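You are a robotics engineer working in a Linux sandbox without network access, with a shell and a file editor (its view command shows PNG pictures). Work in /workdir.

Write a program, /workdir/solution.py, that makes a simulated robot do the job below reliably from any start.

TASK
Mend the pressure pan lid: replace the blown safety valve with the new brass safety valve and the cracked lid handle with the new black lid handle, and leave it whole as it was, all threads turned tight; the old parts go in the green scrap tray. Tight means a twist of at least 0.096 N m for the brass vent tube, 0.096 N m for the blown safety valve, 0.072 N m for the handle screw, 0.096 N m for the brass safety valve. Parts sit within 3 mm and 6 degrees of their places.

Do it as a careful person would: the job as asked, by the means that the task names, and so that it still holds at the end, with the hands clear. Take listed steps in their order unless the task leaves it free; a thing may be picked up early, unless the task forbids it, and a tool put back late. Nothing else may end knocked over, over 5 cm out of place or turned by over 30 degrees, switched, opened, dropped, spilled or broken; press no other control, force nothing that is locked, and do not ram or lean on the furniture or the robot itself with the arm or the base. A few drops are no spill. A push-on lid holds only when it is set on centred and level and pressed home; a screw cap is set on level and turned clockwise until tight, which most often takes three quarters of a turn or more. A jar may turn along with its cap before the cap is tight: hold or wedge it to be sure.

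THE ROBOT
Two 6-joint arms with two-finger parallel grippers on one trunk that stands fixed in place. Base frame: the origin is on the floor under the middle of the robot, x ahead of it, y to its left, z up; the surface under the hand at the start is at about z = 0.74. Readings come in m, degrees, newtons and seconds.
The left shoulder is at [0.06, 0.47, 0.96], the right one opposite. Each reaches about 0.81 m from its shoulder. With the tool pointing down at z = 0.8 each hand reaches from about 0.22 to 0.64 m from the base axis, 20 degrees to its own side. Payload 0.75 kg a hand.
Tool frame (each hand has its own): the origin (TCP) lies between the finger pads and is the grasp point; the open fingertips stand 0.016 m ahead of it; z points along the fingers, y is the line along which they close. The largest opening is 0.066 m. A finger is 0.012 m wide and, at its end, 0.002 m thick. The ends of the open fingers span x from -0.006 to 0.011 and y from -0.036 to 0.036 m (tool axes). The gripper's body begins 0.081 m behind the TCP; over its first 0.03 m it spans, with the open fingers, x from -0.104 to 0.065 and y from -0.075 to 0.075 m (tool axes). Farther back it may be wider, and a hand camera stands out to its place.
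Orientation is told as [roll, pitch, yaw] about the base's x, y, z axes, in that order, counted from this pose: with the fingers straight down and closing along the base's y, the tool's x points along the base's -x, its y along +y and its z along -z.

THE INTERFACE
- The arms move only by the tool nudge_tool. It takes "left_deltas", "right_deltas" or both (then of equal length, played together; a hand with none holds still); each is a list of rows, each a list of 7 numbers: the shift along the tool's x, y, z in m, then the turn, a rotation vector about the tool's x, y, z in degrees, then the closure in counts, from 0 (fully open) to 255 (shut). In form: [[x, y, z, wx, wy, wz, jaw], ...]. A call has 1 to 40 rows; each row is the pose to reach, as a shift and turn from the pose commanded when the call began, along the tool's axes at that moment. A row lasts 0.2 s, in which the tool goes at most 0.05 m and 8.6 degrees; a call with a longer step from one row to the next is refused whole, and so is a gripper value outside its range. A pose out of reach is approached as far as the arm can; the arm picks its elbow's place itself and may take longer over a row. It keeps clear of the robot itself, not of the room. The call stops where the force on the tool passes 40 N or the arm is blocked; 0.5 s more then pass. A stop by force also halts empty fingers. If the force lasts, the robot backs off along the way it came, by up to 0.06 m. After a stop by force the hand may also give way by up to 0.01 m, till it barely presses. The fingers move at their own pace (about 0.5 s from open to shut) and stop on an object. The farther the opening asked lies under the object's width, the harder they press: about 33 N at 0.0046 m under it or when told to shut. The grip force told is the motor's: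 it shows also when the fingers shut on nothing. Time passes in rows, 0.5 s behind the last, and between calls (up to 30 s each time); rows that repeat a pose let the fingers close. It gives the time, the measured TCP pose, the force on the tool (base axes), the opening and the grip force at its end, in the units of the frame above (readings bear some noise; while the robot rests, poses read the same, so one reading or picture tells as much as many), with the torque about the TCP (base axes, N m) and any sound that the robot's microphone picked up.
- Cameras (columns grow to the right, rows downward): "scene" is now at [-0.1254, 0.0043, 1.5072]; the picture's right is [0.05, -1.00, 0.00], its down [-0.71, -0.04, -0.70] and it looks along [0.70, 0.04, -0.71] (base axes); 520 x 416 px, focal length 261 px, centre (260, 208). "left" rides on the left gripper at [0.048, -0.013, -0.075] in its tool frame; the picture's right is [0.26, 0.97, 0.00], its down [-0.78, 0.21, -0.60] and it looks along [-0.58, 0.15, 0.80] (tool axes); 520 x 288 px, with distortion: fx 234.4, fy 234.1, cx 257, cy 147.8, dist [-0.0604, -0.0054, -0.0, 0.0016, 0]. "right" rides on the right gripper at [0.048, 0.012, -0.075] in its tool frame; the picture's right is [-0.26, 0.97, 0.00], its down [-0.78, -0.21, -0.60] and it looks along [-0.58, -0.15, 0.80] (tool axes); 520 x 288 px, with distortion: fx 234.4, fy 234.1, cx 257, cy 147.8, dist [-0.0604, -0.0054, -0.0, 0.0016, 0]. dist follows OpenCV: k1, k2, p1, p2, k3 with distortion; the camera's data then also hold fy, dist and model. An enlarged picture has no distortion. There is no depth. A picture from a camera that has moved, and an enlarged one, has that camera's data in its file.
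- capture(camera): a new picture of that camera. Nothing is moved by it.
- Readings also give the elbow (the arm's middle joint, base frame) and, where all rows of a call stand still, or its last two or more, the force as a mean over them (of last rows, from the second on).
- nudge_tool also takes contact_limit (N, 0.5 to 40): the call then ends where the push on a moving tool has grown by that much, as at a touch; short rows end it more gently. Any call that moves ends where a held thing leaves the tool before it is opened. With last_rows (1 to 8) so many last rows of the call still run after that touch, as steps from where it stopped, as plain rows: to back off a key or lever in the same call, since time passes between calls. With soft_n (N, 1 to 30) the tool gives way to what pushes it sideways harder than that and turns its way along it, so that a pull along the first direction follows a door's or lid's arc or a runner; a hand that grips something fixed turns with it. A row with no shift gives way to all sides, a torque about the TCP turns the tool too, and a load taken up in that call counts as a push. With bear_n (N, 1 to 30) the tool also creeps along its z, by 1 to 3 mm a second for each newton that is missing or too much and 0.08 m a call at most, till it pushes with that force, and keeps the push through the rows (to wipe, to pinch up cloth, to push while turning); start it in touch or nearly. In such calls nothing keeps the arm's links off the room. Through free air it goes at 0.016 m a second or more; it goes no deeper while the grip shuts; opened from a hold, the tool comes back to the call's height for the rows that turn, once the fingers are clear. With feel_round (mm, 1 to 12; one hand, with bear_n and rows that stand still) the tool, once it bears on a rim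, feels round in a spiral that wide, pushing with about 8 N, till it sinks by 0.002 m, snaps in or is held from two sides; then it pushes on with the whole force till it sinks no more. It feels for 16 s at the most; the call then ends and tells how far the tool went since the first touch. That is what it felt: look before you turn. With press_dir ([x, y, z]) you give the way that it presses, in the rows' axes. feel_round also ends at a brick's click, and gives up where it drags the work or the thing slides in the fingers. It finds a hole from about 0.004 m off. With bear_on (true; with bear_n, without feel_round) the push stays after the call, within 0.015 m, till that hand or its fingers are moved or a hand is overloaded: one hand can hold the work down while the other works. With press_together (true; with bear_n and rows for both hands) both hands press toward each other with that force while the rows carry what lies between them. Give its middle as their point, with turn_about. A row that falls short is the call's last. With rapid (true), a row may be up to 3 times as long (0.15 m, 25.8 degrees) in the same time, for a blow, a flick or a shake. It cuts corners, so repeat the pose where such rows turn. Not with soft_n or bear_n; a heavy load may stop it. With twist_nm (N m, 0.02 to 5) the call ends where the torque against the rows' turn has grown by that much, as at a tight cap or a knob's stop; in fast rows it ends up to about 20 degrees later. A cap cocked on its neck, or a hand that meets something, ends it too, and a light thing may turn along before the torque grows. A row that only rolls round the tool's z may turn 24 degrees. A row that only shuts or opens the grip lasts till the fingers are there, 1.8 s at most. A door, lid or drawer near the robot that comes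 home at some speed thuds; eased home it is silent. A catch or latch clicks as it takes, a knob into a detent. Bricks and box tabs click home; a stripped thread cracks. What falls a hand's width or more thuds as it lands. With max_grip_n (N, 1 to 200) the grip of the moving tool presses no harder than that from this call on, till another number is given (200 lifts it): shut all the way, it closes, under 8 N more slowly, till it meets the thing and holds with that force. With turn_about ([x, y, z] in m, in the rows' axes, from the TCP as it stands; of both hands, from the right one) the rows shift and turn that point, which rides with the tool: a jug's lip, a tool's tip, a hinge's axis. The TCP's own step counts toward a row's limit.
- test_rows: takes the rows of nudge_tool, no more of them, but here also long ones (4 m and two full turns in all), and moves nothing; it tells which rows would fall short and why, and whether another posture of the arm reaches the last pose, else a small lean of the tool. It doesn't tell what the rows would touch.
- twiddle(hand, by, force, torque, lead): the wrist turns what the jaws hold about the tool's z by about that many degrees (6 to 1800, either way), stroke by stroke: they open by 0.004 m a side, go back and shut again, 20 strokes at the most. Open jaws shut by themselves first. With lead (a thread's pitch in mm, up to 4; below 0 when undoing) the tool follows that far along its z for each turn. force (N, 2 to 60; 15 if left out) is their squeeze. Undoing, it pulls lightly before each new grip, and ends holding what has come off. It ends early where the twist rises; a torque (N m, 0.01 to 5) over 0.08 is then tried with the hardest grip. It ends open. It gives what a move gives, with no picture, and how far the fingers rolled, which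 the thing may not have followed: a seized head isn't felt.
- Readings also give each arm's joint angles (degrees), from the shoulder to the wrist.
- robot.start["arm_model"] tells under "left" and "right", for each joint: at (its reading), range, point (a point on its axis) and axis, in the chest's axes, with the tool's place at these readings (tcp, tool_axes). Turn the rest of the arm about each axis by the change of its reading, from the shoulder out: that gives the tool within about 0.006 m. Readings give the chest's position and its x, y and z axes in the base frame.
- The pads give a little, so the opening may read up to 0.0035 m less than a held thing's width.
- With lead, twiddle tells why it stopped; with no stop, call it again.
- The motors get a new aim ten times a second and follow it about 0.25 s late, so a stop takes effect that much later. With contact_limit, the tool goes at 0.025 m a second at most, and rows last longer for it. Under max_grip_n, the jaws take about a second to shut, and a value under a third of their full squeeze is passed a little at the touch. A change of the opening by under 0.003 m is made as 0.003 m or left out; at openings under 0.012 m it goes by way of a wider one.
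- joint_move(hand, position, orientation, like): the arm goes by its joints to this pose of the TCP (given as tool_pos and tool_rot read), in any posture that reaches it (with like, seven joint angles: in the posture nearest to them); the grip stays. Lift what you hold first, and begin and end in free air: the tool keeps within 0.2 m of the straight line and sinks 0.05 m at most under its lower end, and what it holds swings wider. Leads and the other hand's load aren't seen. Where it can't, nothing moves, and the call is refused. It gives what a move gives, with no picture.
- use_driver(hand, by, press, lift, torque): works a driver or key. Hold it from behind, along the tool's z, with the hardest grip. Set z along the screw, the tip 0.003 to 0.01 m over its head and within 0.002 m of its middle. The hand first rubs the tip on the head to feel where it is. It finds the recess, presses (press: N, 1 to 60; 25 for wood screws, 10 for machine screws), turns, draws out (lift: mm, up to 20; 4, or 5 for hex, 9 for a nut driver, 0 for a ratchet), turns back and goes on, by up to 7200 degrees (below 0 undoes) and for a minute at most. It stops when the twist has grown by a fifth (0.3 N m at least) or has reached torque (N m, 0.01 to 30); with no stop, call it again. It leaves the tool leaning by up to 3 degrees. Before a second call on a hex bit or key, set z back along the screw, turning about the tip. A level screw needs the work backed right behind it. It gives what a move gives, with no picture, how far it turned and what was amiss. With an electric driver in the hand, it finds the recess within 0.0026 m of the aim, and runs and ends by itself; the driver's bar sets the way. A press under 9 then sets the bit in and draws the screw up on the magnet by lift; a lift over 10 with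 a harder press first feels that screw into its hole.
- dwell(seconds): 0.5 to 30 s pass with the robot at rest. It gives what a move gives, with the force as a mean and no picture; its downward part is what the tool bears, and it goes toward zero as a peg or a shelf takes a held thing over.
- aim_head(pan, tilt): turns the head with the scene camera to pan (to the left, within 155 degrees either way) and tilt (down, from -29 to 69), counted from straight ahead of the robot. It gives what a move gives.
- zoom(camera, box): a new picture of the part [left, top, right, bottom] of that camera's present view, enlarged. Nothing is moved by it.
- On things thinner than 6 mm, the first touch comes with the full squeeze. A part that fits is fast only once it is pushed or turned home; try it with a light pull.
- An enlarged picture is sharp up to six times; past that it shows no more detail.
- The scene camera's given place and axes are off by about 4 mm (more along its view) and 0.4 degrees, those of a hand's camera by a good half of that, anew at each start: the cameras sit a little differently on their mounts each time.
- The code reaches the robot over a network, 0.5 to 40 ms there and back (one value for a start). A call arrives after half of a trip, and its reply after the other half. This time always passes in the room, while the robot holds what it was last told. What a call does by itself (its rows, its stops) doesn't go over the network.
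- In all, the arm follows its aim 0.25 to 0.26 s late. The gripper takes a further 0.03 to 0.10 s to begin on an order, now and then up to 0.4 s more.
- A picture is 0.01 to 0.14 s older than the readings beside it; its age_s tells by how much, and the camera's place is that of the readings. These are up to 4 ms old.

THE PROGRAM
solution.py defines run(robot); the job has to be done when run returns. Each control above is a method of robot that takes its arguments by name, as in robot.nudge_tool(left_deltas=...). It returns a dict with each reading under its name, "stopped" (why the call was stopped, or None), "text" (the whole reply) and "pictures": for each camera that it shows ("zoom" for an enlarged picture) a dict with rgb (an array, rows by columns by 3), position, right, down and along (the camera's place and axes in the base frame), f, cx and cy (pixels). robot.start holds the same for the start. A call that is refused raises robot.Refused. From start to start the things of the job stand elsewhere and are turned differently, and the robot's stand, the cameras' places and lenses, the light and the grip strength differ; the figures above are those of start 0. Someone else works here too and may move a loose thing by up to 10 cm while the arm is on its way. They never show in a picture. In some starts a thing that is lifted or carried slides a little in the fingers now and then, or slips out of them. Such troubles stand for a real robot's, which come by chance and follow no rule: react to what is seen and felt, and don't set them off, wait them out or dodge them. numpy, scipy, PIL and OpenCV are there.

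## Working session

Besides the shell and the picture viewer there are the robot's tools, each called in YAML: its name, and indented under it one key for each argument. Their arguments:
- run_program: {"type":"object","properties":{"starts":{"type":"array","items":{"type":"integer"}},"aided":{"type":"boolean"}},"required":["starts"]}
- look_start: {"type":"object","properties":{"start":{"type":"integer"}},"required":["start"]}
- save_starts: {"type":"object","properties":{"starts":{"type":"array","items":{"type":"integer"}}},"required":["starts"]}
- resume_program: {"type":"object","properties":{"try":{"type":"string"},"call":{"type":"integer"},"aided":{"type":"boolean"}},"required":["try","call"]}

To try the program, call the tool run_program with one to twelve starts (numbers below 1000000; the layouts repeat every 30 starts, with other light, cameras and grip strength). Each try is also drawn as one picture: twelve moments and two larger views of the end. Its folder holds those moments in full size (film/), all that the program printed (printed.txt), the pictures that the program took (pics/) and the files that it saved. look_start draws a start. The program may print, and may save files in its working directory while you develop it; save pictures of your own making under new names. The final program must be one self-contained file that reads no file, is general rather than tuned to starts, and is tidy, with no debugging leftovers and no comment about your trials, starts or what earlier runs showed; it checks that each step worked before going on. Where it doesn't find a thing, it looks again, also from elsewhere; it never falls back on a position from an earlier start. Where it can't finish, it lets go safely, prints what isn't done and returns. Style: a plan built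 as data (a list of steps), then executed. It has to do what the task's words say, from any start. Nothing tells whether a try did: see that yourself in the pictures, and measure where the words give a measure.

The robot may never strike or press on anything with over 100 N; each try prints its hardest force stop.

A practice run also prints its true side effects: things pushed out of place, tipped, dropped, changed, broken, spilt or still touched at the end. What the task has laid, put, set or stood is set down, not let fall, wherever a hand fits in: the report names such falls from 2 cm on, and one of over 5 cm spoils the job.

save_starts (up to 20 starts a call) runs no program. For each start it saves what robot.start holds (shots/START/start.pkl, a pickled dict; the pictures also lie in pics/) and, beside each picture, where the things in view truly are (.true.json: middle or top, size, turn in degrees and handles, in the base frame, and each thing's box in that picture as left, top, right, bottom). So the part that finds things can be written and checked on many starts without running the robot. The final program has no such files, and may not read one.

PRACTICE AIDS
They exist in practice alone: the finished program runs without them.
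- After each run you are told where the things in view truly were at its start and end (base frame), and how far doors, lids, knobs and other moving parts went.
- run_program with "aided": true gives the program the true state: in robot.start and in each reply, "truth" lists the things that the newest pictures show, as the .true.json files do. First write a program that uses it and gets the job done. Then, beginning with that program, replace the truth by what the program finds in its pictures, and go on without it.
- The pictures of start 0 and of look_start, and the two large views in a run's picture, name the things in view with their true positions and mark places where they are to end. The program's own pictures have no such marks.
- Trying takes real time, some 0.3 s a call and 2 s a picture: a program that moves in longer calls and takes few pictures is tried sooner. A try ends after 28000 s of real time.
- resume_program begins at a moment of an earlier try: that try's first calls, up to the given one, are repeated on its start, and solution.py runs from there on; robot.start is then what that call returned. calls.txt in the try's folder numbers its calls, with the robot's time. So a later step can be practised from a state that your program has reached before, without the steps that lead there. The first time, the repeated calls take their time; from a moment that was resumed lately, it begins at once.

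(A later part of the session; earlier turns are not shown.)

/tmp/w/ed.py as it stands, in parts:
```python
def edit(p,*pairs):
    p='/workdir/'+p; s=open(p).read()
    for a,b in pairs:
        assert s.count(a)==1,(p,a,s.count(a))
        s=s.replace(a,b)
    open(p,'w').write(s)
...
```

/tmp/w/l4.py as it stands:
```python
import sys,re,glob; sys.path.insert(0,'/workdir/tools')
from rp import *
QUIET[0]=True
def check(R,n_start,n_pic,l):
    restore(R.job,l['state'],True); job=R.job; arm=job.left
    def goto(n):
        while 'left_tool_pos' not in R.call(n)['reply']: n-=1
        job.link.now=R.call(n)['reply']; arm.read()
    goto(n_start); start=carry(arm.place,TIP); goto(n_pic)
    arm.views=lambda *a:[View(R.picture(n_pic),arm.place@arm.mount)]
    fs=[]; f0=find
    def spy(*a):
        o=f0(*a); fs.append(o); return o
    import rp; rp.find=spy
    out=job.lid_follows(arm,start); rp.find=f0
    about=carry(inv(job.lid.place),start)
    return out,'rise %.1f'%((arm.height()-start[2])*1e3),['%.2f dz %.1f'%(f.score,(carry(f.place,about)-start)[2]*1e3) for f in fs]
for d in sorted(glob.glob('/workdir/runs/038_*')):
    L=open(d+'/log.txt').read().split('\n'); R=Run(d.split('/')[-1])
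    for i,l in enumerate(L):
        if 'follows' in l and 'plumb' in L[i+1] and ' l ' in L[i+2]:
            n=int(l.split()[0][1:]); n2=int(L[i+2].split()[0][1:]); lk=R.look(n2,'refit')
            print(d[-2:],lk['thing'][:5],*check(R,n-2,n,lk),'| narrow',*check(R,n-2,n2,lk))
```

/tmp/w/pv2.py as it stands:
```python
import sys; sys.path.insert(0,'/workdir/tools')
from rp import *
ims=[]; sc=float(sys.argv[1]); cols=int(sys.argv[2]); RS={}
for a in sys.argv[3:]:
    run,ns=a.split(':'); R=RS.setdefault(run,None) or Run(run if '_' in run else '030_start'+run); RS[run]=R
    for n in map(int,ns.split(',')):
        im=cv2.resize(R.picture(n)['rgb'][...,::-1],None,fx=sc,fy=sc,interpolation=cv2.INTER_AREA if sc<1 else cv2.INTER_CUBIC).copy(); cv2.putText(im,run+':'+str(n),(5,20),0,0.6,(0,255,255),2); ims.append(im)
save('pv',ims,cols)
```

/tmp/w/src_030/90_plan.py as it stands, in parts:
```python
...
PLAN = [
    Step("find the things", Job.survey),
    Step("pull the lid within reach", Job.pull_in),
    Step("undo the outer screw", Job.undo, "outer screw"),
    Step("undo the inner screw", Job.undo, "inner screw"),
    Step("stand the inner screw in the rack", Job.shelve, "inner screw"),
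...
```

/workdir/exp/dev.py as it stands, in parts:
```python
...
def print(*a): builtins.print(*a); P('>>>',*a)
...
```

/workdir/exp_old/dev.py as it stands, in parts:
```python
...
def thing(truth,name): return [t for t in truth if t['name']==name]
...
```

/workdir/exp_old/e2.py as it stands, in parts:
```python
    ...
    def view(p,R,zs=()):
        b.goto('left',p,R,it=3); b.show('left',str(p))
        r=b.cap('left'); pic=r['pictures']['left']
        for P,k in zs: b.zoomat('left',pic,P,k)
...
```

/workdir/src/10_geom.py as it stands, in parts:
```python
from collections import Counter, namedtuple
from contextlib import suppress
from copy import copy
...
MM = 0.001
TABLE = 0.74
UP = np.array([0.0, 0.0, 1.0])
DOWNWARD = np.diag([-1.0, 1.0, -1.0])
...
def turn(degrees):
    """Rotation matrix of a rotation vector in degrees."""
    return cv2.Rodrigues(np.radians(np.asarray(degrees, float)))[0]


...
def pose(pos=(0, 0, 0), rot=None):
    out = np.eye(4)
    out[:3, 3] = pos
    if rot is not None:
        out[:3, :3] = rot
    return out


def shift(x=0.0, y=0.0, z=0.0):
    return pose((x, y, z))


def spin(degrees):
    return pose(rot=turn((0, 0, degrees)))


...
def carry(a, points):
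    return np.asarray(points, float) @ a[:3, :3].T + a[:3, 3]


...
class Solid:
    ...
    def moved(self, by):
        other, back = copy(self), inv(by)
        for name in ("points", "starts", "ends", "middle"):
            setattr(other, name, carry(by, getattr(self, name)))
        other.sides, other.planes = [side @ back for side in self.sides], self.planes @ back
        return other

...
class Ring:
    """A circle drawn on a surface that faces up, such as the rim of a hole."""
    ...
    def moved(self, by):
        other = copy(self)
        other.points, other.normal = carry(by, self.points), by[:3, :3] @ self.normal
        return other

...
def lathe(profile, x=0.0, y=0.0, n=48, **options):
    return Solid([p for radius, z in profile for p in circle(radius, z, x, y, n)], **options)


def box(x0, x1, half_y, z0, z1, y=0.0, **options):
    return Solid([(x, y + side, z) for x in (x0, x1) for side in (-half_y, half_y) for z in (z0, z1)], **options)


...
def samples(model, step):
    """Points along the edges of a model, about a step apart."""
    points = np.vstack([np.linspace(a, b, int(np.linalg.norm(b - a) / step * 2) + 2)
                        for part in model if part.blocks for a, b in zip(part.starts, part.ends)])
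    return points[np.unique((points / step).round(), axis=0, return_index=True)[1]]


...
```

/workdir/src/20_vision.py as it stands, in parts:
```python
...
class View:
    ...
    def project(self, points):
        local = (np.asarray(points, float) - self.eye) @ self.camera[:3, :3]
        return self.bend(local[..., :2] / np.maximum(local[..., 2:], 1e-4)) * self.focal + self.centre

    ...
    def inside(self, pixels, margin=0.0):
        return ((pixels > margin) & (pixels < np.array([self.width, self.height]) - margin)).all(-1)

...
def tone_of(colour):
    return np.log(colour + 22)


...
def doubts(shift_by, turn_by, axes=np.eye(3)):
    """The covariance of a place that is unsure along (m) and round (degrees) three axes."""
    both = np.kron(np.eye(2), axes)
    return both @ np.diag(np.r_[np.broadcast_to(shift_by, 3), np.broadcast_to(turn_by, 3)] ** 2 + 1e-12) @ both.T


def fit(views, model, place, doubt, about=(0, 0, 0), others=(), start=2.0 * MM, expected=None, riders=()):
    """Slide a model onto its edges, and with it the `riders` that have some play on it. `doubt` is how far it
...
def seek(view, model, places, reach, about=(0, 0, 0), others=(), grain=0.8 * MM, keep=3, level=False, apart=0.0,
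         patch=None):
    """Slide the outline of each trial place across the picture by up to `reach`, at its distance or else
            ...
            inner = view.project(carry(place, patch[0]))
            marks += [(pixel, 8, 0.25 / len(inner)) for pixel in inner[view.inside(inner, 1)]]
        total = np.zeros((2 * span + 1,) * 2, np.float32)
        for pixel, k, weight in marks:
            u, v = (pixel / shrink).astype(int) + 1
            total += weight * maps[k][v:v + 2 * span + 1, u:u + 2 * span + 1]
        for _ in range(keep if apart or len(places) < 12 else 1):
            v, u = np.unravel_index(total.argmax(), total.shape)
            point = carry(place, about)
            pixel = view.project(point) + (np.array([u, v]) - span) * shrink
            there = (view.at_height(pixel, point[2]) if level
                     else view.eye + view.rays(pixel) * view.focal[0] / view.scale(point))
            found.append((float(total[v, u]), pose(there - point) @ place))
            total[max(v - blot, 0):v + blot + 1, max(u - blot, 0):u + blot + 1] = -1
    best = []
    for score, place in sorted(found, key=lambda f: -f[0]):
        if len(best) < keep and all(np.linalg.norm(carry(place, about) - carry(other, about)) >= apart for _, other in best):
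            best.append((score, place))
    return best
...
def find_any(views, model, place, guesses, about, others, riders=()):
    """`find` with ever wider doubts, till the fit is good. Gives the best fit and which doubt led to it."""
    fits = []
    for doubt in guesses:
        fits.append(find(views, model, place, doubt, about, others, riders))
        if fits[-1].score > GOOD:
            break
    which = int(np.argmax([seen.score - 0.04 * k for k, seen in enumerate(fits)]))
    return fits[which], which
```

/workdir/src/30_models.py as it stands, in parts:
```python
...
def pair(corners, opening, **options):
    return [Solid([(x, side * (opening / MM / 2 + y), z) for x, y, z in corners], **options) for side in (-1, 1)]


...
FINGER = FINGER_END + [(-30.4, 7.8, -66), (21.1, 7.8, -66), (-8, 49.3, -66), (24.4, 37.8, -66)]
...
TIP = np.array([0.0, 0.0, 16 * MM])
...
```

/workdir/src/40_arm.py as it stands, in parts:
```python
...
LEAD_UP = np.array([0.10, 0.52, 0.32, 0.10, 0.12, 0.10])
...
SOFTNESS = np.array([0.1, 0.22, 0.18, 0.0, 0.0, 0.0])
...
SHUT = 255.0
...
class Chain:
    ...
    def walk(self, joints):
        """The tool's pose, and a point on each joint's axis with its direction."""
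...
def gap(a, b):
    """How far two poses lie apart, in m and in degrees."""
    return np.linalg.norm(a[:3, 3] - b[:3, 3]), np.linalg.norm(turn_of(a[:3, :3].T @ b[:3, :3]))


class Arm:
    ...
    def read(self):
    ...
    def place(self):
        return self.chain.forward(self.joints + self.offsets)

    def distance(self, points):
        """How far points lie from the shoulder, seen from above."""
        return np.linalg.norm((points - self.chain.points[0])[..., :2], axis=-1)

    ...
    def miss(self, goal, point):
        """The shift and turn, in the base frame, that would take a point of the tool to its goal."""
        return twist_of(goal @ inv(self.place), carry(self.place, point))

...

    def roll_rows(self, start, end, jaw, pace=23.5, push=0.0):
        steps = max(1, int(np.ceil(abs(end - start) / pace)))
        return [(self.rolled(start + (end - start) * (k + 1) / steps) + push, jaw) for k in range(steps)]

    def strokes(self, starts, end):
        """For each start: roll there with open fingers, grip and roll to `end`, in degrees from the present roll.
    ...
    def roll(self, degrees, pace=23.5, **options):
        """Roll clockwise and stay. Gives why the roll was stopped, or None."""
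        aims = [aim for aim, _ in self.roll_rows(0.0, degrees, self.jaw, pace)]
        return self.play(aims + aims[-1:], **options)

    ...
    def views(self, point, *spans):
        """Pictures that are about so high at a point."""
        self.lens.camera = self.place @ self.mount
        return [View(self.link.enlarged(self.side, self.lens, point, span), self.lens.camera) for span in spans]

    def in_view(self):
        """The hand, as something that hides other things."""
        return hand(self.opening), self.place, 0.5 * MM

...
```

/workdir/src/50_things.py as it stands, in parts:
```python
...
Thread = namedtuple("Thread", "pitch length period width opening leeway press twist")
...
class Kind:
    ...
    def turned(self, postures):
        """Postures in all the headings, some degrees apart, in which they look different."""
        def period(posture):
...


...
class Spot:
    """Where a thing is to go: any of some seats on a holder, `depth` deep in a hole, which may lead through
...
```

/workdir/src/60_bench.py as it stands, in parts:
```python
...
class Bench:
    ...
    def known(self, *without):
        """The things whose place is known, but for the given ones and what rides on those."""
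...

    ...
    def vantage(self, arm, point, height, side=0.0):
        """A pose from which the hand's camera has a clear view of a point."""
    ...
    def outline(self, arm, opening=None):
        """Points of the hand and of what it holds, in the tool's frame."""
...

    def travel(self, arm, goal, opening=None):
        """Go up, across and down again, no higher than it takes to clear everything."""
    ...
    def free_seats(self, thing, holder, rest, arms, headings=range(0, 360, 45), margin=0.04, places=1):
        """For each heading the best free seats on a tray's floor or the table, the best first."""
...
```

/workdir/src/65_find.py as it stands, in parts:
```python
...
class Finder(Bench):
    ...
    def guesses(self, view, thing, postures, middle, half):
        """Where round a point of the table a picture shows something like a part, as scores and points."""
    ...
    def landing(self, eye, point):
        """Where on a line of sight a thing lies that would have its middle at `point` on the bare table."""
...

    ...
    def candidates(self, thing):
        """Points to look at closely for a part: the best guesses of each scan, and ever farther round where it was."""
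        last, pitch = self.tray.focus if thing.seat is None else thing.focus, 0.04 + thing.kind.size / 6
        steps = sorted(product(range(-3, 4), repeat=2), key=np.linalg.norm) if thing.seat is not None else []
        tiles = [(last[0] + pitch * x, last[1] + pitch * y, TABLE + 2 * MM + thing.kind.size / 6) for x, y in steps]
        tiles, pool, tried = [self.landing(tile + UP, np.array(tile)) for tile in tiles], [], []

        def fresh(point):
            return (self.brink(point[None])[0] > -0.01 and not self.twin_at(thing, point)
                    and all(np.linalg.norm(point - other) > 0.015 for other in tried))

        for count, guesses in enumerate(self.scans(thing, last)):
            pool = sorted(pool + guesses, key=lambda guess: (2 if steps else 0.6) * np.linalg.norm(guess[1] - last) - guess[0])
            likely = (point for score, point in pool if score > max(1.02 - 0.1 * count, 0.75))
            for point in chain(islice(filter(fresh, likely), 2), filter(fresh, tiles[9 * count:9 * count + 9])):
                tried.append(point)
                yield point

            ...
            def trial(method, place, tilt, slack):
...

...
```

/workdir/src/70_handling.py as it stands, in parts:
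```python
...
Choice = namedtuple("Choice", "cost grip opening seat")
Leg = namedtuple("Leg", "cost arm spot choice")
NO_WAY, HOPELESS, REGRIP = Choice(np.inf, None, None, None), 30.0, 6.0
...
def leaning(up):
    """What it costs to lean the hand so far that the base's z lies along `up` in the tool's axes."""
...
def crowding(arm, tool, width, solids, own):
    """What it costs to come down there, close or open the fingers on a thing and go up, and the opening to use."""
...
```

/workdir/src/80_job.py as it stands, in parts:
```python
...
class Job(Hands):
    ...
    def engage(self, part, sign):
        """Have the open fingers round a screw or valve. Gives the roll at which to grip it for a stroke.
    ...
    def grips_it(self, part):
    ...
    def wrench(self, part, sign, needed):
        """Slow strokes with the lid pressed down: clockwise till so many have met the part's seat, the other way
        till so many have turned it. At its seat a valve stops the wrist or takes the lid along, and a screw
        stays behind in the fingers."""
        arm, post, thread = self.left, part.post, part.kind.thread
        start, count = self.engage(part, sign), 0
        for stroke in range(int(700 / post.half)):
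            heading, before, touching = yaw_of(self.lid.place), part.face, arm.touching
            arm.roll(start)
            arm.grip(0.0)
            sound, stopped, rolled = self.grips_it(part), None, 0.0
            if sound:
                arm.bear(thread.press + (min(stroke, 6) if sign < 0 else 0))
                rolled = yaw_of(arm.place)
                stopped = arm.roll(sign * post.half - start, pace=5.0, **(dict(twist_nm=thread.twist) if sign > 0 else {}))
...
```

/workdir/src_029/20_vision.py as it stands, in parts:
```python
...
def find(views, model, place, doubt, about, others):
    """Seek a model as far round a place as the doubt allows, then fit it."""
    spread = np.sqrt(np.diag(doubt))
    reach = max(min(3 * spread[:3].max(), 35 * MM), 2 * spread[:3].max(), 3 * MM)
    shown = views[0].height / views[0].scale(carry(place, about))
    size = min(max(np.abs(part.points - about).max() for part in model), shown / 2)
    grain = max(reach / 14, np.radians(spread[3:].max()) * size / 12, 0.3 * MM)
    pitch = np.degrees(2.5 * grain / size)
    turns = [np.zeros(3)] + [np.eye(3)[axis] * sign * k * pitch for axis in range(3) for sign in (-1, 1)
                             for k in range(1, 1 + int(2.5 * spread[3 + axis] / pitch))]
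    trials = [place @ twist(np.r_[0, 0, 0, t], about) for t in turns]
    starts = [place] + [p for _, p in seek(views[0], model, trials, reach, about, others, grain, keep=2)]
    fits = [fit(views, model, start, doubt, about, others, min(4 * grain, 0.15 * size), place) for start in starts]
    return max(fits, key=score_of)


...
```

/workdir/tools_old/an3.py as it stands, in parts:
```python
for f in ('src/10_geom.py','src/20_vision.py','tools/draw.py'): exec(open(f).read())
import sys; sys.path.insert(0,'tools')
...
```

```bash
cd /workdir; sed -i "s/'%.2f dz %.1f'%(f.score,(carry(f.place,about)-start)\[2\]\*1e3)/'%.2f %s'%(f.score,((carry(f.place,about)-start)*1e3).round())/" /tmp/w/l4.py; python3 /tmp/w/l4.py | grep -v blown | cut -c1-170; python3 /tmp/w/pv2.py 1.3 3 038_start70:422,436,438 038_start71:436,438,440 2>&1 | tail -2; grep -n 'follows' runs/038_start71/log.txt
```

```text
60 inner False rise 6.5 ['0.69 [-1.  0. -0.]', '0.64 [-1.  1.  2.]'] | narrow False rise 21.3 ['0.78 [-0. -0. -1.]', '0.40 [-2.  7. 22.]']
60 outer False rise 8.1 ['0.72 [ 1. -1.  0.]', '0.68 [ 1. -1.  2.]'] | narrow False rise 22.2 ['0.66 [ 1. -0.  0.]', '0.43 [ 2.  1. 22.]']
61 inner False rise 8.5 ['0.72 [1. 1. 0.]', '0.53 [1. 0. 5.]'] | narrow False rise 23.0 ['0.89 [1. 0. 0.]', '0.37 [ 2.  2. 23.]']
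61 outer False rise 6.8 ['0.73 [1. 0. 0.]', '0.71 [1. 0. 2.]'] | narrow False rise 21.3 ['0.60 [ 2. -1. -0.]', '0.40 [ 2.  3. 21.]']
62 inner False rise 6.6 ['0.66 [ 0. -0.  0.]', '0.50 [ 1. -1.  4.]'] | narrow False rise 18.4 ['0.76 [-0.  1. -0.]', '0.30 [ 1.  1. 18.]']
62 outer False rise 4.9 ['0.71 [-0. -0.  0.]', '0.71 [-0. -0.  2.]'] | narrow False rise 23.7 ['0.64 [-1.  0.  0.]', '0.42 [-1.  3. 22.]']
64 inner False rise 5.8 ['0.80 [-1.  1.  0.]', '0.74 [-1.  1.  2.]'] | narrow False rise 21.0 ['0.54 [-1.  1. -0.]', '0.33 [-3.  7. 17.]']
64 outer False rise 7.9 ['0.83 [-1. -0.  0.]', '0.58 [-1. -1.  2.]'] | narrow False rise 23.1 ['0.78 [-0. -0. -0.]', '0.43 [-3.  3. 23.]']
67 inner False rise 9.4 ['0.84 [-0. -0.  0.]', '0.68 [-0.  3.  4.]'] | narrow False rise 22.2 ['0.88 [ 0. -0.  0.]', '0.58 [ 1.  6. 21.]']
67 outer False rise 7.5 ['0.78 [ 1. -1.  0.]', '0.57 [ 2. -1.  6.]'] | narrow False rise 22.8 ['0.69 [ 2. -1. -0.]', '0.46 [ 2.  1. 21.]']
68 inner False rise 6.3 ['0.68 [-3.  0. -0.]', '0.56 [-3.  1.  3.]'] | narrow False rise 20.5 ['0.67 [-3.  1. -0.]', '0.40 [-6.  5. 18.]']
68 outer False rise 4.8 ['0.68 [-1. -0. -1.]', '0.59 [ 0. -1.  2.]'] | narrow False rise 23.5 ['0.68 [ 0. -1.  1.]', '0.42 [-2.  1. 22.]']
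69 inner False rise 6.6 ['0.70 [-1.  1.  0.]', '0.65 [-1.  1.  1.]'] | narrow False rise 19.7 ['0.80 [-1.  0. -0.]', '0.40 [-3.  3. 20.]']
69 outer False rise 6.0 ['0.78 [ 0. -0.  0.]', '0.74 [ 0. -0.  1.]'] | narrow False rise 24.5 ['0.68 [ 0. -0. -0.]', '0.42 [ 1.  2. 24.]']
70 inner False rise 4.3 ['0.62 [-4.  1.  0.]', '0.60 [-4.  2.  2.]'] | narrow False rise 25.2 ['0.61 [-2.  1. -1.]', '0.48 [-3.  8. 27.]']
70 outer True rise 4.0 ['0.65 [-1.  1.  1.]', '0.71 [-1.  0.  3.]'] | narrow False rise 14.1 ['0.60 [-3.  5. -0.]', '0.54 [-2.  3. 14.]']
71 inner False rise 5.7 ['0.78 [ 2. -0.  1.]', '0.78 [1. 0. 2.]'] | narrow False rise 22.5 ['0.71 [ 2. -0. -0.]', '0.41 [ 1.  3. 21.]']
71 outer False rise 5.3 ['0.64 [-1.  0.  0.]', '0.59 [-1. -0.  2.]'] | narrow False rise 21.9 ['0.52 [-2.  2. -0.]', '0.48 [-0.  3. 22.]']
72 inner False rise 4.5 ['0.70 [-1.  2.  1.]', '0.69 [-1.  1.  2.]'] | narrow False rise 20.7 ['0.84 [-2.  2. -1.]', '0.31 [ 0.  4. 20.]']
72 outer False rise 5.6 ['0.63 [-3.  1. -0.]', '0.62 [-3.  0.  5.]'] | narrow False rise 19.4 ['0.68 [-4.  2. -1.]', '0.45 [-3.  4. 19.]']
73 inner False rise 6.6 ['0.73 [-2.  1. -1.]', '0.60 [-2.  3.  3.]'] | narrow False rise 21.2 ['0.59 [-2.  0. -0.]', '0.37 [-3.  7. 15.]']
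73 outer False rise 9.6 ['0.75 [-0.  1.  0.]', '0.57 [ 1. -2.  6.]'] | narrow False rise 22.1 ['0.67 [-1. -0. -1.]', '0.37 [ 1.  1. 23.]']
78 inner False rise 7.5 ['0.78 [-2.  1. -0.]', '0.69 [-2.  2.  2.]'] | narrow False rise 21.8 ['0.72 [-2.  1. -0.]', '0.39 [-5.  6. 13.]']
78 outer False rise 5.1 ['0.75 [-0.  1.  0.]', '0.76 [-0.  1.  1.]'] | narrow False rise 24.7 ['0.69 [-0.  1. -0.]', '0.43 [ 1.  2. 24.]']
      ~~~~~~^^^
KeyError: 438
315:#376   follows False [0.76, 0.77]
355:#429   follows False [0.54, 0.53]
506:#618   follows False [0.19, 0.19]
```

```bash
cd /workdir; python3 /tmp/w/pv2.py 1.2 3 038_start70:421,436,438 038_start71:376,429,431 2>&1 | tail -2
```

```text
(no output)
```

View /workdir/view/pv.png

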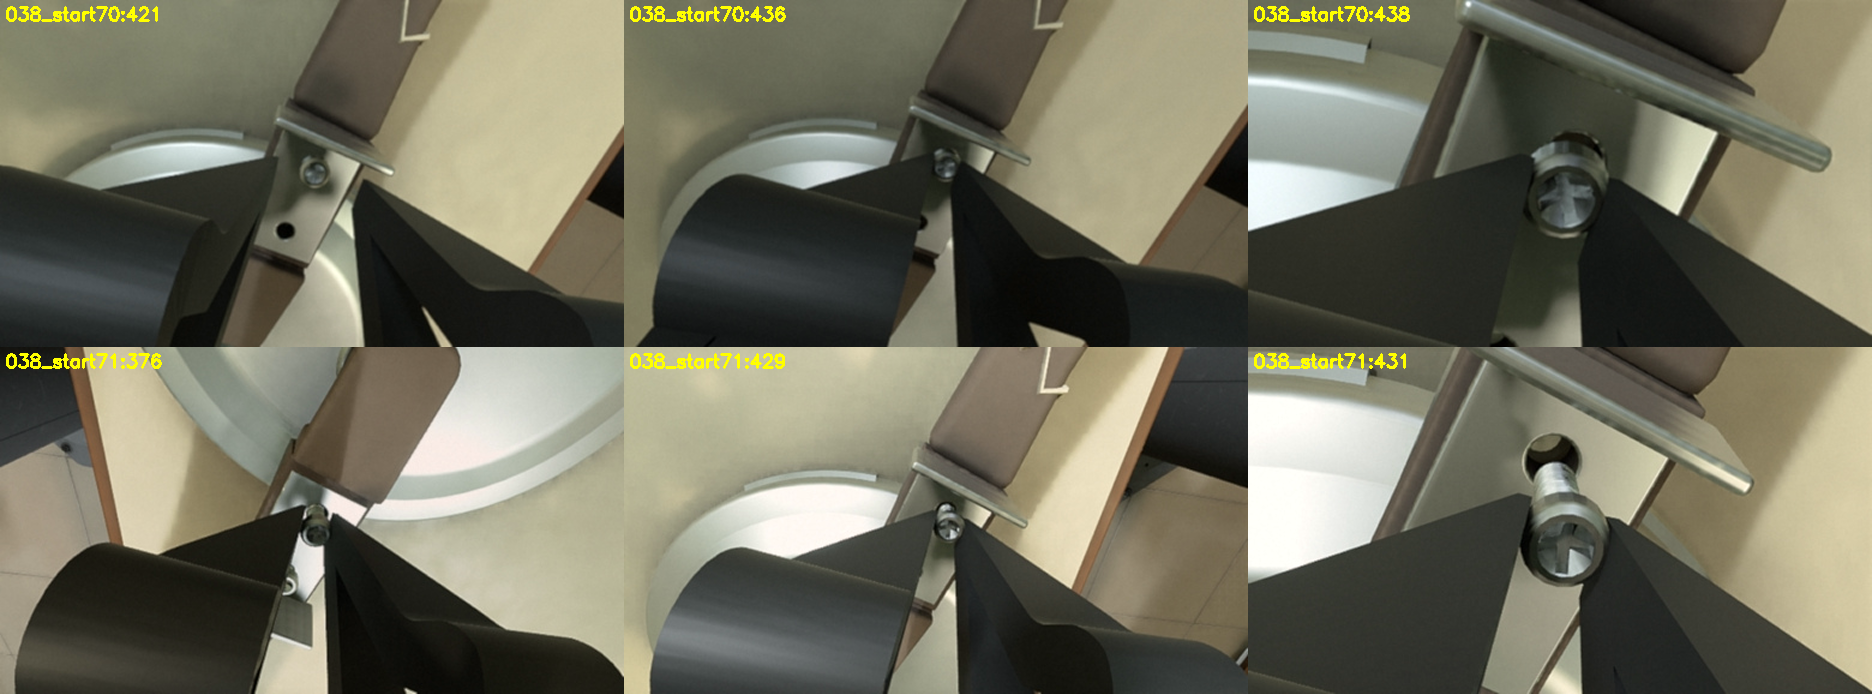

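```bash
cd /workdir; awk 'length>120 {print FILENAME":"FNR": "$0}' src/*.py; python3 -m pyflakes --version; python3 -m pycodestyle --version; cat mk.sh; cat tools/mockdev.py | head -40
```

```text
src/20_vision.py:62:         data = dict(position=self.eye, right=(0, -1, 0), down=(-1, 0, 0), along=-UP, f=focal, cx=centre[0], cy=centre[1])
src/20_vision.py:256:         if len(best) < keep and all(np.linalg.norm(carry(place, about) - carry(other, about)) >= apart for _, other in best):
src/20_vision.py:263:     spread, whole = np.sqrt(np.diag(doubt)), model + [part for rider in riders for part in moved(rider.model, rider.seat)]
src/20_vision.py:274:     return max((fit(views, model, start, doubt, about, others, min(off, 0.15 * size), place, riders) for start, off in starts),
src/30_models.py:29: FINGER_POINTS = np.vstack([samples(pair(FINGER_TIP, 0)[1:], 3.5 * MM), samples(pair(FINGER, 0)[1:] + pair(KNUCKLE, 0)[1:], 12 * MM)])
src/30_models.py:51: SCREW = [lathe([(4.55, 0), (4.55, 2.8), (3.68, 4)]), Ring(0, 0, 4, 2.78), lathe([(2, -18), (2.5, -17.3), (2.5, 0)], fold=60, weight=2)]
src/30_models.py:64:        box(75.4, 121.8, 13.55, 21, 36), lathe([(14.67, 46.7), (14.67, 67.85), (7.8, 71.4)]), lathe([(7.8, 71.4), (7.8, 80.7)])]
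src/40_arm.py:172:         return joints if inside.all() and joints[0] < 70 and joints[2] > 25 and joints[4] > 8 and abs(joints[3]) < 110 else None
src/40_arm.py:176:         way = [shift(0.02, 0, 0.05) @ self.chain.forward(self.aim + share * (joints - self.aim)) for share in (0.33, 0.67, 1)]
src/40_arm.py:210:             lead = asked if self.touching else np.where(SOFTNESS > 0, (asked + lead) / 2, np.clip(asked, -LEAD_UP, LEAD_UP))
src/40_arm.py:348:             rows += self.roll_rows(angle, angle, self.jaw) + self.roll_rows(angle, start, self.jaw) + self.roll_rows(start, start, SHUT)
src/50_things.py:55:         return [spin(heading) @ posture for posture in postures for heading in range(0, period(posture), 15 if self.size < 0.1 else 5)]
src/50_things.py:64:               [(2, 6, 0), (4, 4, 0.4), (5, 2.5, 1.0)], [-UP, (0.866, 0.5, 0), UP], Thread(1.3 * MM, 4.0 * MM, 60, 18 * MM, 0.028, 1.6 * MM, 14, 0.2))
src/60_bench.py:57:         return [arm.in_view()] + [(thing.kind.model, thing.place, (0.7 if thing.seen else 2) * MM) for thing in self.known()
src/60_bench.py:58:                                   if thing not in without and np.linalg.norm(thing.focus - point) < 0.1 + thing.kind.size]
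src/60_bench.py:72:         model = base.kind.model + [part for thing in things if thing not in loose for part in moved(thing.kind.model, thing.seat)]
src/60_bench.py:88:         return np.linalg.norm(off[:, :2], axis=1).max() if part.holder is self.lid and off[:, 2].max() < 2.6 * MM else np.inf
src/60_bench.py:126:         poses = [facing @ pose(rot=turn((0, -lean, 0))) @ spin(side) @ pose(rot=DOWNWARD) @ shift(0, 0, -height - TIP[2])
src/60_bench.py:202:         grid = np.array([(x, y, 0) for x in np.arange(-half[0], half[0], 0.015) for y in np.arange(-half[1], half[1], 0.015)])
src/60_bench.py:214:             cost = effort + 20 * np.maximum(1 - room / margin, 0) ** 2 + 100 * (room < 0.004) + (np.maximum(0.045 - brink, 0) / 0.005) ** 2
src/65_find.py:70:         for bearing, corner, span in ((180, low, low[1] - high[1]), (90, (low[0], high[1], TABLE), low[0] - high[0] - 0.25)):
src/65_find.py:74:             tone = tone_of(view.read(view.smooth, view.project(starts[:, None] + lines))).reshape(len(starts), len(normals), -1, 3)
src/65_find.py:115:         grid = [last * (1, 1, 0) + (2 * half * x, 2 * half * y, TABLE) for x, y in product((-2, -1, 0, 1, 2), range(-5, 6))]
src/65_find.py:122:                 yield [guess for view, tile in zip(views, tiles) for guess in self.guesses(view, thing, some, tile, half)]
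src/65_find.py:142:             pool = sorted(pool + guesses, key=lambda guess: (2 if steps else 0.6) * np.linalg.norm(guess[1] - last) - guess[0])
src/65_find.py:149:         """Look from two sides whether a part lies near a point, and how. That it rests is likelier than that it leans."""
src/65_find.py:155:             tool = min((self.vantage(arm, point, 0.06 + kind.size / 3, turned) for turned in (side, -side)), key=arm.strain)
src/65_find.py:165:                 seen = method(views, kind.model, place, doubts(slack, (tilt, tilt, 8), place[:3, :3].T), kind.middle, others)
src/65_find.py:180:                     fans = [[pose(point - carry(place, kind.middle)) @ place for place in kind.turned([one])] for one in postures]
src/65_find.py:182:                         views[0], kind.model, fan, 0.024 + kind.size / 10, kind.middle, others, grain, level=True, patch=patch)]
src/65_find.py:223:         for holder, seat in [hint for hint in thing.hints if gap(Spot(hint[0], []).place(hint[1]), thing.place)[0] < 0.05]:
src/70_handling.py:13:     lean, sideways = np.degrees(np.arccos(np.clip(-up[..., 2], -1, 1))), np.degrees(np.arcsin(np.clip(up[..., 1], -1, 1)))
src/70_handling.py:120:                 cost, opening = crowding(arm, shift(0, 0, 1.5 * MM + spot.depth / 4) @ tool, arm.opening + 1.5 * MM, solids, [])
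src/70_handling.py:121:                 options.append(Choice(cost + spot.fuss * leaning(tool[2, :3]) + gap(arm.place, tool)[1] / 180, None, opening, seat))
src/70_handling.py:341:                 way = carry(self.free_seats(thing, None, thing.kind.rests[0], [arm], [0], 0.07)[0] - thing.place, thing.kind.middle)
src/70_handling.py:342:                 self.travel(arm, shift(*way[:2], TABLE + 0.025 - carry(arm.place, self.outline(arm))[:, 2].min()) @ arm.place)
src/70_handling.py:381:                 choices = {one: self.choose(one, thing, thing.place, stop, memo) for one in self.arms if one.distance(thing.focus) < 0.72}
src/70_handling.py:382:             return min([Leg(choice.cost + onward, one, stop, choice) for one, choice in choices.items() if one is arm or stop is not spot],
src/80_job.py:178:             aside, high = np.linalg.norm(miss[:2]), abs(miss[2]) > thread.leeway * (1.5 if resting else 1.1) + 0.1 * MM * attempt
src/80_job.py:230:                 sound = not arm.strokes([angle - rolled for angle in starts], sign * half - rolled) and self.grips_it(part)
src/80_job.py:253:                 stopped = arm.roll(sign * post.half - start, pace=5.0, **(dict(twist_nm=thread.twist) if sign > 0 else {}))
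#!/bin/bash
cat src/*.py exp/dev.py "$@" > solution.py; python3 -c "import ast;ast.parse(open('solution.py').read())"
python3 tools/dups.py
"""The mock with the dev wrappers on top, through run(), to catch crashes in dev code."""
import os,sys; os.makedirs('/tmp/md',exist_ok=True); os.chdir('/tmp/md')
src=open('/workdir/tools/mock.py').read().split("_seize=Hands.seize")[0]; exec(src)
class FV: id=0; camera=np.eye(4)
Arm.views=lambda s,point,*spans:[FV()]*len(spans)
_mz=Hands.seize
def seize(s,arm,thing,c): WIDTH[arm.side]=c.grip.width-0.0013; _mz(s,arm,thing,c)
Hands.seize=seize
_me=Job.engage
def eng(s,part,sign): WIDTH['left']=0.017 if part.kind is VALVES else 0.0077; return _me(s,part,sign)
Job.engage=eng
for f in ('dev','watch','opt'): exec(compile(open(f'/workdir/exp/{f}.py').read(),f,'exec'))
LAST[0]=(1,1,0)
_ji=Job.__init__
class Hold(list):
    def __getattr__(s,k): return getattr(s[0],k)
JOB=Hold([None])
n=int(sys.argv[1]); LAY=layout(n); run(Robot(n))
python3.13: No module named pyflakes
python3.13: No module named pycodestyle
```

```bash
cd /workdir; cat > /tmp/w/e42.py <<'E'
exec(open('/tmp/w/ed.py').read())
edit('src/10_geom.py',('from collections import Counter, namedtuple\n','''"""Mends a pressure pan lid: a new safety valve and a new handle go on, the old ones into the scrap tray.

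The things are found, and followed at every move, by fitting the edges of their models to the pictures.
The fingers turn the screws and valves. PLAN, at the end, lists the steps."""

from collections import Counter, namedtuple
'''))
edit('src/20_vision.py',
('''        data = dict(position=self.eye, right=(0, -1, 0), down=(-1, 0, 0), along=-UP, f=focal, cx=centre[0], cy=centre[1])
''','''        data = dict(position=self.eye, right=(0, -1, 0), down=(-1, 0, 0), along=-UP,
                    f=focal, cx=centre[0], cy=centre[1])
'''),
('''        if len(best) < keep and all(np.linalg.norm(carry(place, about) - carry(other, about)) >= apart for _, other in best):
''','''        point = carry(place, about)
        if len(best) < keep and all(np.linalg.norm(point - carry(other, about)) >= apart for _, other in best):
'''),
('''    spread, whole = np.sqrt(np.diag(doubt)), model + [part for rider in riders for part in moved(rider.model, rider.seat)]
''','''    spread = np.sqrt(np.diag(doubt))
    whole = model + [part for rider in riders for part in moved(rider.model, rider.seat)]
'''),
('''    return max((fit(views, model, start, doubt, about, others, min(off, 0.15 * size), place, riders) for start, off in starts),
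               key=score_of)
''','''    return max((fit(views, model, start, doubt, about, others, min(off, 0.15 * size), place, riders)
                for start, off in starts), key=score_of)
'''))
edit('src/30_models.py',
('''3.5 * MM), samples(pair(FINGER, 0)[1:]''','''3.5 * MM),
                           samples(pair(FINGER, 0)[1:]'''),
('''Ring(0, 0, 4, 2.78), lathe(''','''Ring(0, 0, 4, 2.78),
         lathe('''),
('''       box(75.4, 121.8, 13.55, 21, 36), lathe(''','''       box(75.4, 121.8, 13.55, 21, 36),
       lathe('''))
edit('src/40_arm.py',
('''        return joints if inside.all() and joints[0] < 70 and joints[2] > 25 and joints[4] > 8 and abs(joints[3]) < 110 else None
''','''        natural = joints[0] < 70 and joints[2] > 25 and joints[4] > 8 and abs(joints[3]) < 110
        return joints if inside.all() and natural else None
'''),
('''(joints - self.aim)) for share in (0.33''','''(joints - self.aim))
               for share in (0.33'''),
('''            lead = asked if self.touching else np.where(SOFTNESS > 0, (asked + lead) / 2, np.clip(asked, -LEAD_UP, LEAD_UP))
''','''            in_air = np.where(SOFTNESS > 0, (asked + lead) / 2, np.clip(asked, -LEAD_UP, LEAD_UP))
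            lead = asked if self.touching else in_air
'''),
('''            rows += self.roll_rows(angle, angle, self.jaw) + self.roll_rows(angle, start, self.jaw) + self.roll_rows(start, start, SHUT)
            rows += self.roll_rows(start, end, SHUT) + self.roll_rows(end, end, SHUT)
''','''            for leg in ((angle, angle, self.jaw), (angle, start, self.jaw),
                        (start, start, SHUT), (start, end, SHUT), (end, end, SHUT)):
                rows += self.roll_rows(*leg)
'''),
('''    def roll_rows(self, start, end, jaw, pace=23.5, push=0.0):''','''    def roll_rows(self, start, end, jaw, pace=23.5):'''),
('''(k + 1) / steps) + push, jaw)''','''(k + 1) / steps), jaw)'''))
edit('src/50_things.py',
('''        return [spin(heading) @ posture for posture in postures for heading in range(0, period(posture), 15 if self.size < 0.1 else 5)]
''','''        step = 15 if self.size < 0.1 else 5
        return [spin(heading) @ posture for posture in postures for heading in range(0, period(posture), step)]
'''),
('''(0.866, 0.5, 0), UP], Thread(''','''(0.866, 0.5, 0), UP],
              Thread('''))
edit('src/60_bench.py',
('''        return [arm.in_view()] + [(thing.kind.model, thing.place, (0.7 if thing.seen else 2) * MM) for thing in self.known()
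                                  if thing not in without and np.linalg.norm(thing.focus - point) < 0.1 + thing.kind.size]
''','''        near = [thing for thing in self.known()
                if thing not in without and np.linalg.norm(thing.focus - point) < 0.1 + thing.kind.size]
        return [arm.in_view()] + [(thing.kind.model, thing.place, (0.7 if thing.seen else 2) * MM) for thing in near]
'''),
('''if thing not in loose for part in moved(''','''if thing not in loose
                                   for part in moved('''),
('''        return np.linalg.norm(off[:, :2], axis=1).max() if part.holder is self.lid and off[:, 2].max() < 2.6 * MM else np.inf
''','''        seated = part.holder is self.lid and off[:, 2].max() < 2.6 * MM
        return np.linalg.norm(off[:, :2], axis=1).max() if seated else np.inf
'''),
('''        poses = [facing @ pose(rot=turn((0, -lean, 0))) @ spin(side) @ pose(rot=DOWNWARD) @ shift(0, 0, -height - TIP[2])
                 for lean in (0, 12, 24, 36)]
''','''        upright = spin(side) @ pose(rot=DOWNWARD) @ shift(0, 0, -height - TIP[2])
        poses = [facing @ pose(rot=turn((0, -lean, 0))) @ upright for lean in (0, 12, 24, 36)]
'''),
('''        grid = np.array([(x, y, 0) for x in np.arange(-half[0], half[0], 0.015) for y in np.arange(-half[1], half[1], 0.015)])
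''','''        grid = np.array(list(product(np.arange(-half[0], half[0], 0.015), np.arange(-half[1], half[1], 0.015), [0])))
'''),
('''            cost = effort + 20 * np.maximum(1 - room / margin, 0) ** 2 + 100 * (room < 0.004) + (np.maximum(0.045 - brink, 0) / 0.005) ** 2
''','''            cost = (effort + 20 * np.maximum(1 - room / margin, 0) ** 2 + 100 * (room < 0.004)
                    + (np.maximum(0.045 - brink, 0) / 0.005) ** 2)
'''))
edit('src/65_find.py',
('''low[1] - high[1]), (90, (low[0]''','''low[1] - high[1]),
                                      (90, (low[0]'''),
('''            tone = tone_of(view.read(view.smooth, view.project(starts[:, None] + lines))).reshape(len(starts), len(normals), -1, 3)
''','''            colour = view.read(view.smooth, view.project(starts[:, None] + lines))
            tone = tone_of(colour).reshape(len(starts), len(normals), -1, 3)
'''),
('''for x, y in product((-2, -1, 0, 1, 2), range(-5, 6))]''','''for x, y in product(range(-2, 3), range(-5, 6))]'''),
('''for view, tile in zip(views, tiles) for guess in self.guesses(''','''for view, tile in zip(views, tiles)
                       for guess in self.guesses('''),
('''            pool = sorted(pool + guesses, key=lambda guess: (2 if steps else 0.6) * np.linalg.norm(guess[1] - last) - guess[0])
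''','''            pool = sorted(pool + guesses, key=lambda guess: pull * np.linalg.norm(guess[1] - last) - guess[0])
'''),
('''        tiles, pool, tried = [self.landing(tile + UP, np.array(tile)) for tile in tiles], [], []
''','''        tiles, pool, tried = [self.landing(tile + UP, np.array(tile)) for tile in tiles], [], []
        pull = 2 if steps else 0.6
'''),
('''and how. That it rests is likelier than that it leans.''','''and how. Resting is likelier than leaning.'''),
('''            tool = min((self.vantage(arm, point, 0.06 + kind.size / 3, turned) for turned in (side, -side)), key=arm.strain)
''','''            height = 0.06 + kind.size / 3
            tool = min((self.vantage(arm, point, height, turned) for turned in (side, -side)), key=arm.strain)
'''),
('''                seen = method(views, kind.model, place, doubts(slack, (tilt, tilt, 8), place[:3, :3].T), kind.middle, others)
''','''                doubt = doubts(slack, (tilt, tilt, 8), place[:3, :3].T)
                seen = method(views, kind.model, place, doubt, kind.middle, others)
'''),
('''                    fans = [[pose(point - carry(place, kind.middle)) @ place for place in kind.turned([one])] for one in postures]
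                    fits = [trial(fit, place, tilt, 6 * MM) for fan in fans for _, place in seek(
                        views[0], kind.model, fan, 0.024 + kind.size / 10, kind.middle, others, grain, level=True, patch=patch)]
''','''                    fits = []
                    for posture in postures:
                        fan = [pose(point - carry(place, kind.middle)) @ place for place in kind.turned([posture])]
                        peaks = seek(views[0], kind.model, fan, 0.024 + kind.size / 10, kind.middle, others, grain,
                                     level=True, patch=patch)
                        fits += [trial(fit, place, tilt, 6 * MM) for _, place in peaks]
'''),
('''        for holder, seat in [hint for hint in thing.hints if gap(Spot(hint[0], []).place(hint[1]), thing.place)[0] < 0.05]:
''','''        near = [hint for hint in thing.hints if gap(Spot(hint[0], []).place(hint[1]), thing.place)[0] < 0.05]
        for holder, seat in near:
'''))
edit('src/70_handling.py',
('''    lean, sideways = np.degrees(np.arccos(np.clip(-up[..., 2], -1, 1))), np.degrees(np.arcsin(np.clip(up[..., 1], -1, 1)))
''','''    lean = np.degrees(np.arccos(np.clip(-up[..., 2], -1, 1)))
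    sideways = np.degrees(np.arcsin(np.clip(up[..., 1], -1, 1)))
'''),
('''                cost, opening = crowding(arm, shift(0, 0, 1.5 * MM + spot.depth / 4) @ tool, arm.opening + 1.5 * MM, solids, [])
                options.append(Choice(cost + spot.fuss * leaning(tool[2, :3]) + gap(arm.place, tool)[1] / 180, None, opening, seat))
''','''                raised = shift(0, 0, 1.5 * MM + spot.depth / 4) @ tool
                cost, opening = crowding(arm, raised, arm.opening + 1.5 * MM, solids, [])
                cost += spot.fuss * leaning(tool[2, :3]) + gap(arm.place, tool)[1] / 180
                options.append(Choice(cost, None, opening, seat))
'''),
('''                way = carry(self.free_seats(thing, None, thing.kind.rests[0], [arm], [0], 0.07)[0] - thing.place, thing.kind.middle)
                self.travel(arm, shift(*way[:2], TABLE + 0.025 - carry(arm.place, self.outline(arm))[:, 2].min()) @ arm.place)
''','''                seat = self.free_seats(thing, None, thing.kind.rests[0], [arm], [0], 0.07)[0]
                way, lowest = carry(seat - thing.place, thing.kind.middle), carry(arm.place, self.outline(arm))[:, 2].min()
                self.travel(arm, shift(*way[:2], TABLE + 0.025 - lowest) @ arm.place)
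'''.replace('''                way, lowest = carry(seat - thing.place, thing.kind.middle), carry(arm.place, self.outline(arm))[:, 2].min()
''','''                way = carry(seat - thing.place, thing.kind.middle)
                lowest = carry(arm.place, self.outline(arm))[:, 2].min()
''')),
('''stop, memo) for one in self.arms if one.distance(''','''stop, memo)
                           for one in self.arms if one.distance('''),
('''            return min([Leg(choice.cost + onward, one, stop, choice) for one, choice in choices.items() if one is arm or stop is not spot],
                       key=cost_of, default=Leg(np.inf, arm, stop, NO_WAY))
''','''            options = [Leg(choice.cost + onward, one, stop, choice)
                       for one, choice in choices.items() if one is arm or stop is not spot]
            return min(options, key=cost_of, default=Leg(np.inf, arm, stop, NO_WAY))
'''))
edit('src/80_job.py',
('''            aside, high = np.linalg.norm(miss[:2]), abs(miss[2]) > thread.leeway * (1.5 if resting else 1.1) + 0.1 * MM * attempt
''','''            aside = np.linalg.norm(miss[:2])
            high = abs(miss[2]) > thread.leeway * (1.5 if resting else 1.1) + 0.1 * MM * attempt
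'''),
('''                sound = not arm.strokes([angle - rolled for angle in starts], sign * half - rolled) and self.grips_it(part)
''','''                stopped = arm.strokes([angle - rolled for angle in starts], sign * half - rolled)
                sound = not stopped and self.grips_it(part)
'''),
('''                stopped = arm.roll(sign * post.half - start, pace=5.0, **(dict(twist_nm=thread.twist) if sign > 0 else {}))
''','''                stopped = arm.roll(sign * post.half - start, pace=5.0, **limit)
'''),
('''        start, count = self.engage(part, sign), 0
''','''        start, count, limit = self.engage(part, sign), 0, dict(twist_nm=thread.twist) if sign > 0 else {}
'''))
E
python3 /tmp/w/e42.py; awk 'length>120 {print FILENAME":"FNR": "$0}' src/*.py
cat > tools/lint.py <<'E'
import ast,glob,re,collections
s=''.join(open(f).read() for f in sorted(glob.glob('/workdir/src/*.py'))); t=ast.parse(s)
uses=collections.Counter()
for n in ast.walk(t):
    if isinstance(n,ast.Name) and isinstance(n.ctx,ast.Load): uses[n.id]+=1
    if isinstance(n,ast.Attribute) and isinstance(n.ctx,ast.Load): uses[n.attr]+=1
for n in ast.walk(t):
    if isinstance(n,(ast.FunctionDef,ast.ClassDef)) and not uses[n.name] and n.name not in('__init__','run'): print('unused def',n.name)
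    if isinstance(n,(ast.Import,ast.ImportFrom)):
        for a in n.names:
            if not uses[a.asname or a.name]: print('unused import',a.name)
    if isinstance(n,ast.Attribute) and isinstance(n.ctx,ast.Store) and not uses[n.attr]: print('unused attr',n.attr)
    if isinstance(n,ast.FunctionDef):
        loads={m.id for m in ast.walk(n) if isinstance(m,ast.Name) and isinstance(m.ctx,ast.Load)}
        for v in {m.id for m in ast.walk(n) if isinstance(m,ast.Name) and isinstance(m.ctx,ast.Store)}|{a.arg for a in n.args.args}:
            if v not in loads and v not in('_','self'): print('unused local',n.name,v)
for n in t.body:
    if isinstance(n,ast.Assign):
        for m in ast.walk(n):
            if isinstance(m,ast.Name) and isinstance(m.ctx,ast.Store) and not uses[m.id] and m.id!='_': print('unused global',m.id)
import builtins
defined=set(dir(builtins))|{m.id for m in ast.walk(t) if isinstance(m,ast.Name) and isinstance(m.ctx,ast.Store)}|{m.name for m in ast.walk(t) if isinstance(m,(ast.FunctionDef,ast.ClassDef,ast.ExceptHandler))}|{m.arg for m in ast.walk(t) if isinstance(m,ast.arg)}|{a.asname or a.name for m in ast.walk(t) if isinstance(m,(ast.Import,ast.ImportFrom)) for a in m.names}
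print('undefined',{m.id for m in ast.walk(t) if isinstance(m,ast.Name)}-defined)
print(len(s.split('\n')),'lines; longest',max(map(len,s.split('\n'))))
E
python3 tools/lint.py
```

```text
unused attr torque
unused global LYING_FLAT
undefined set()
2450 lines; longest 120
```

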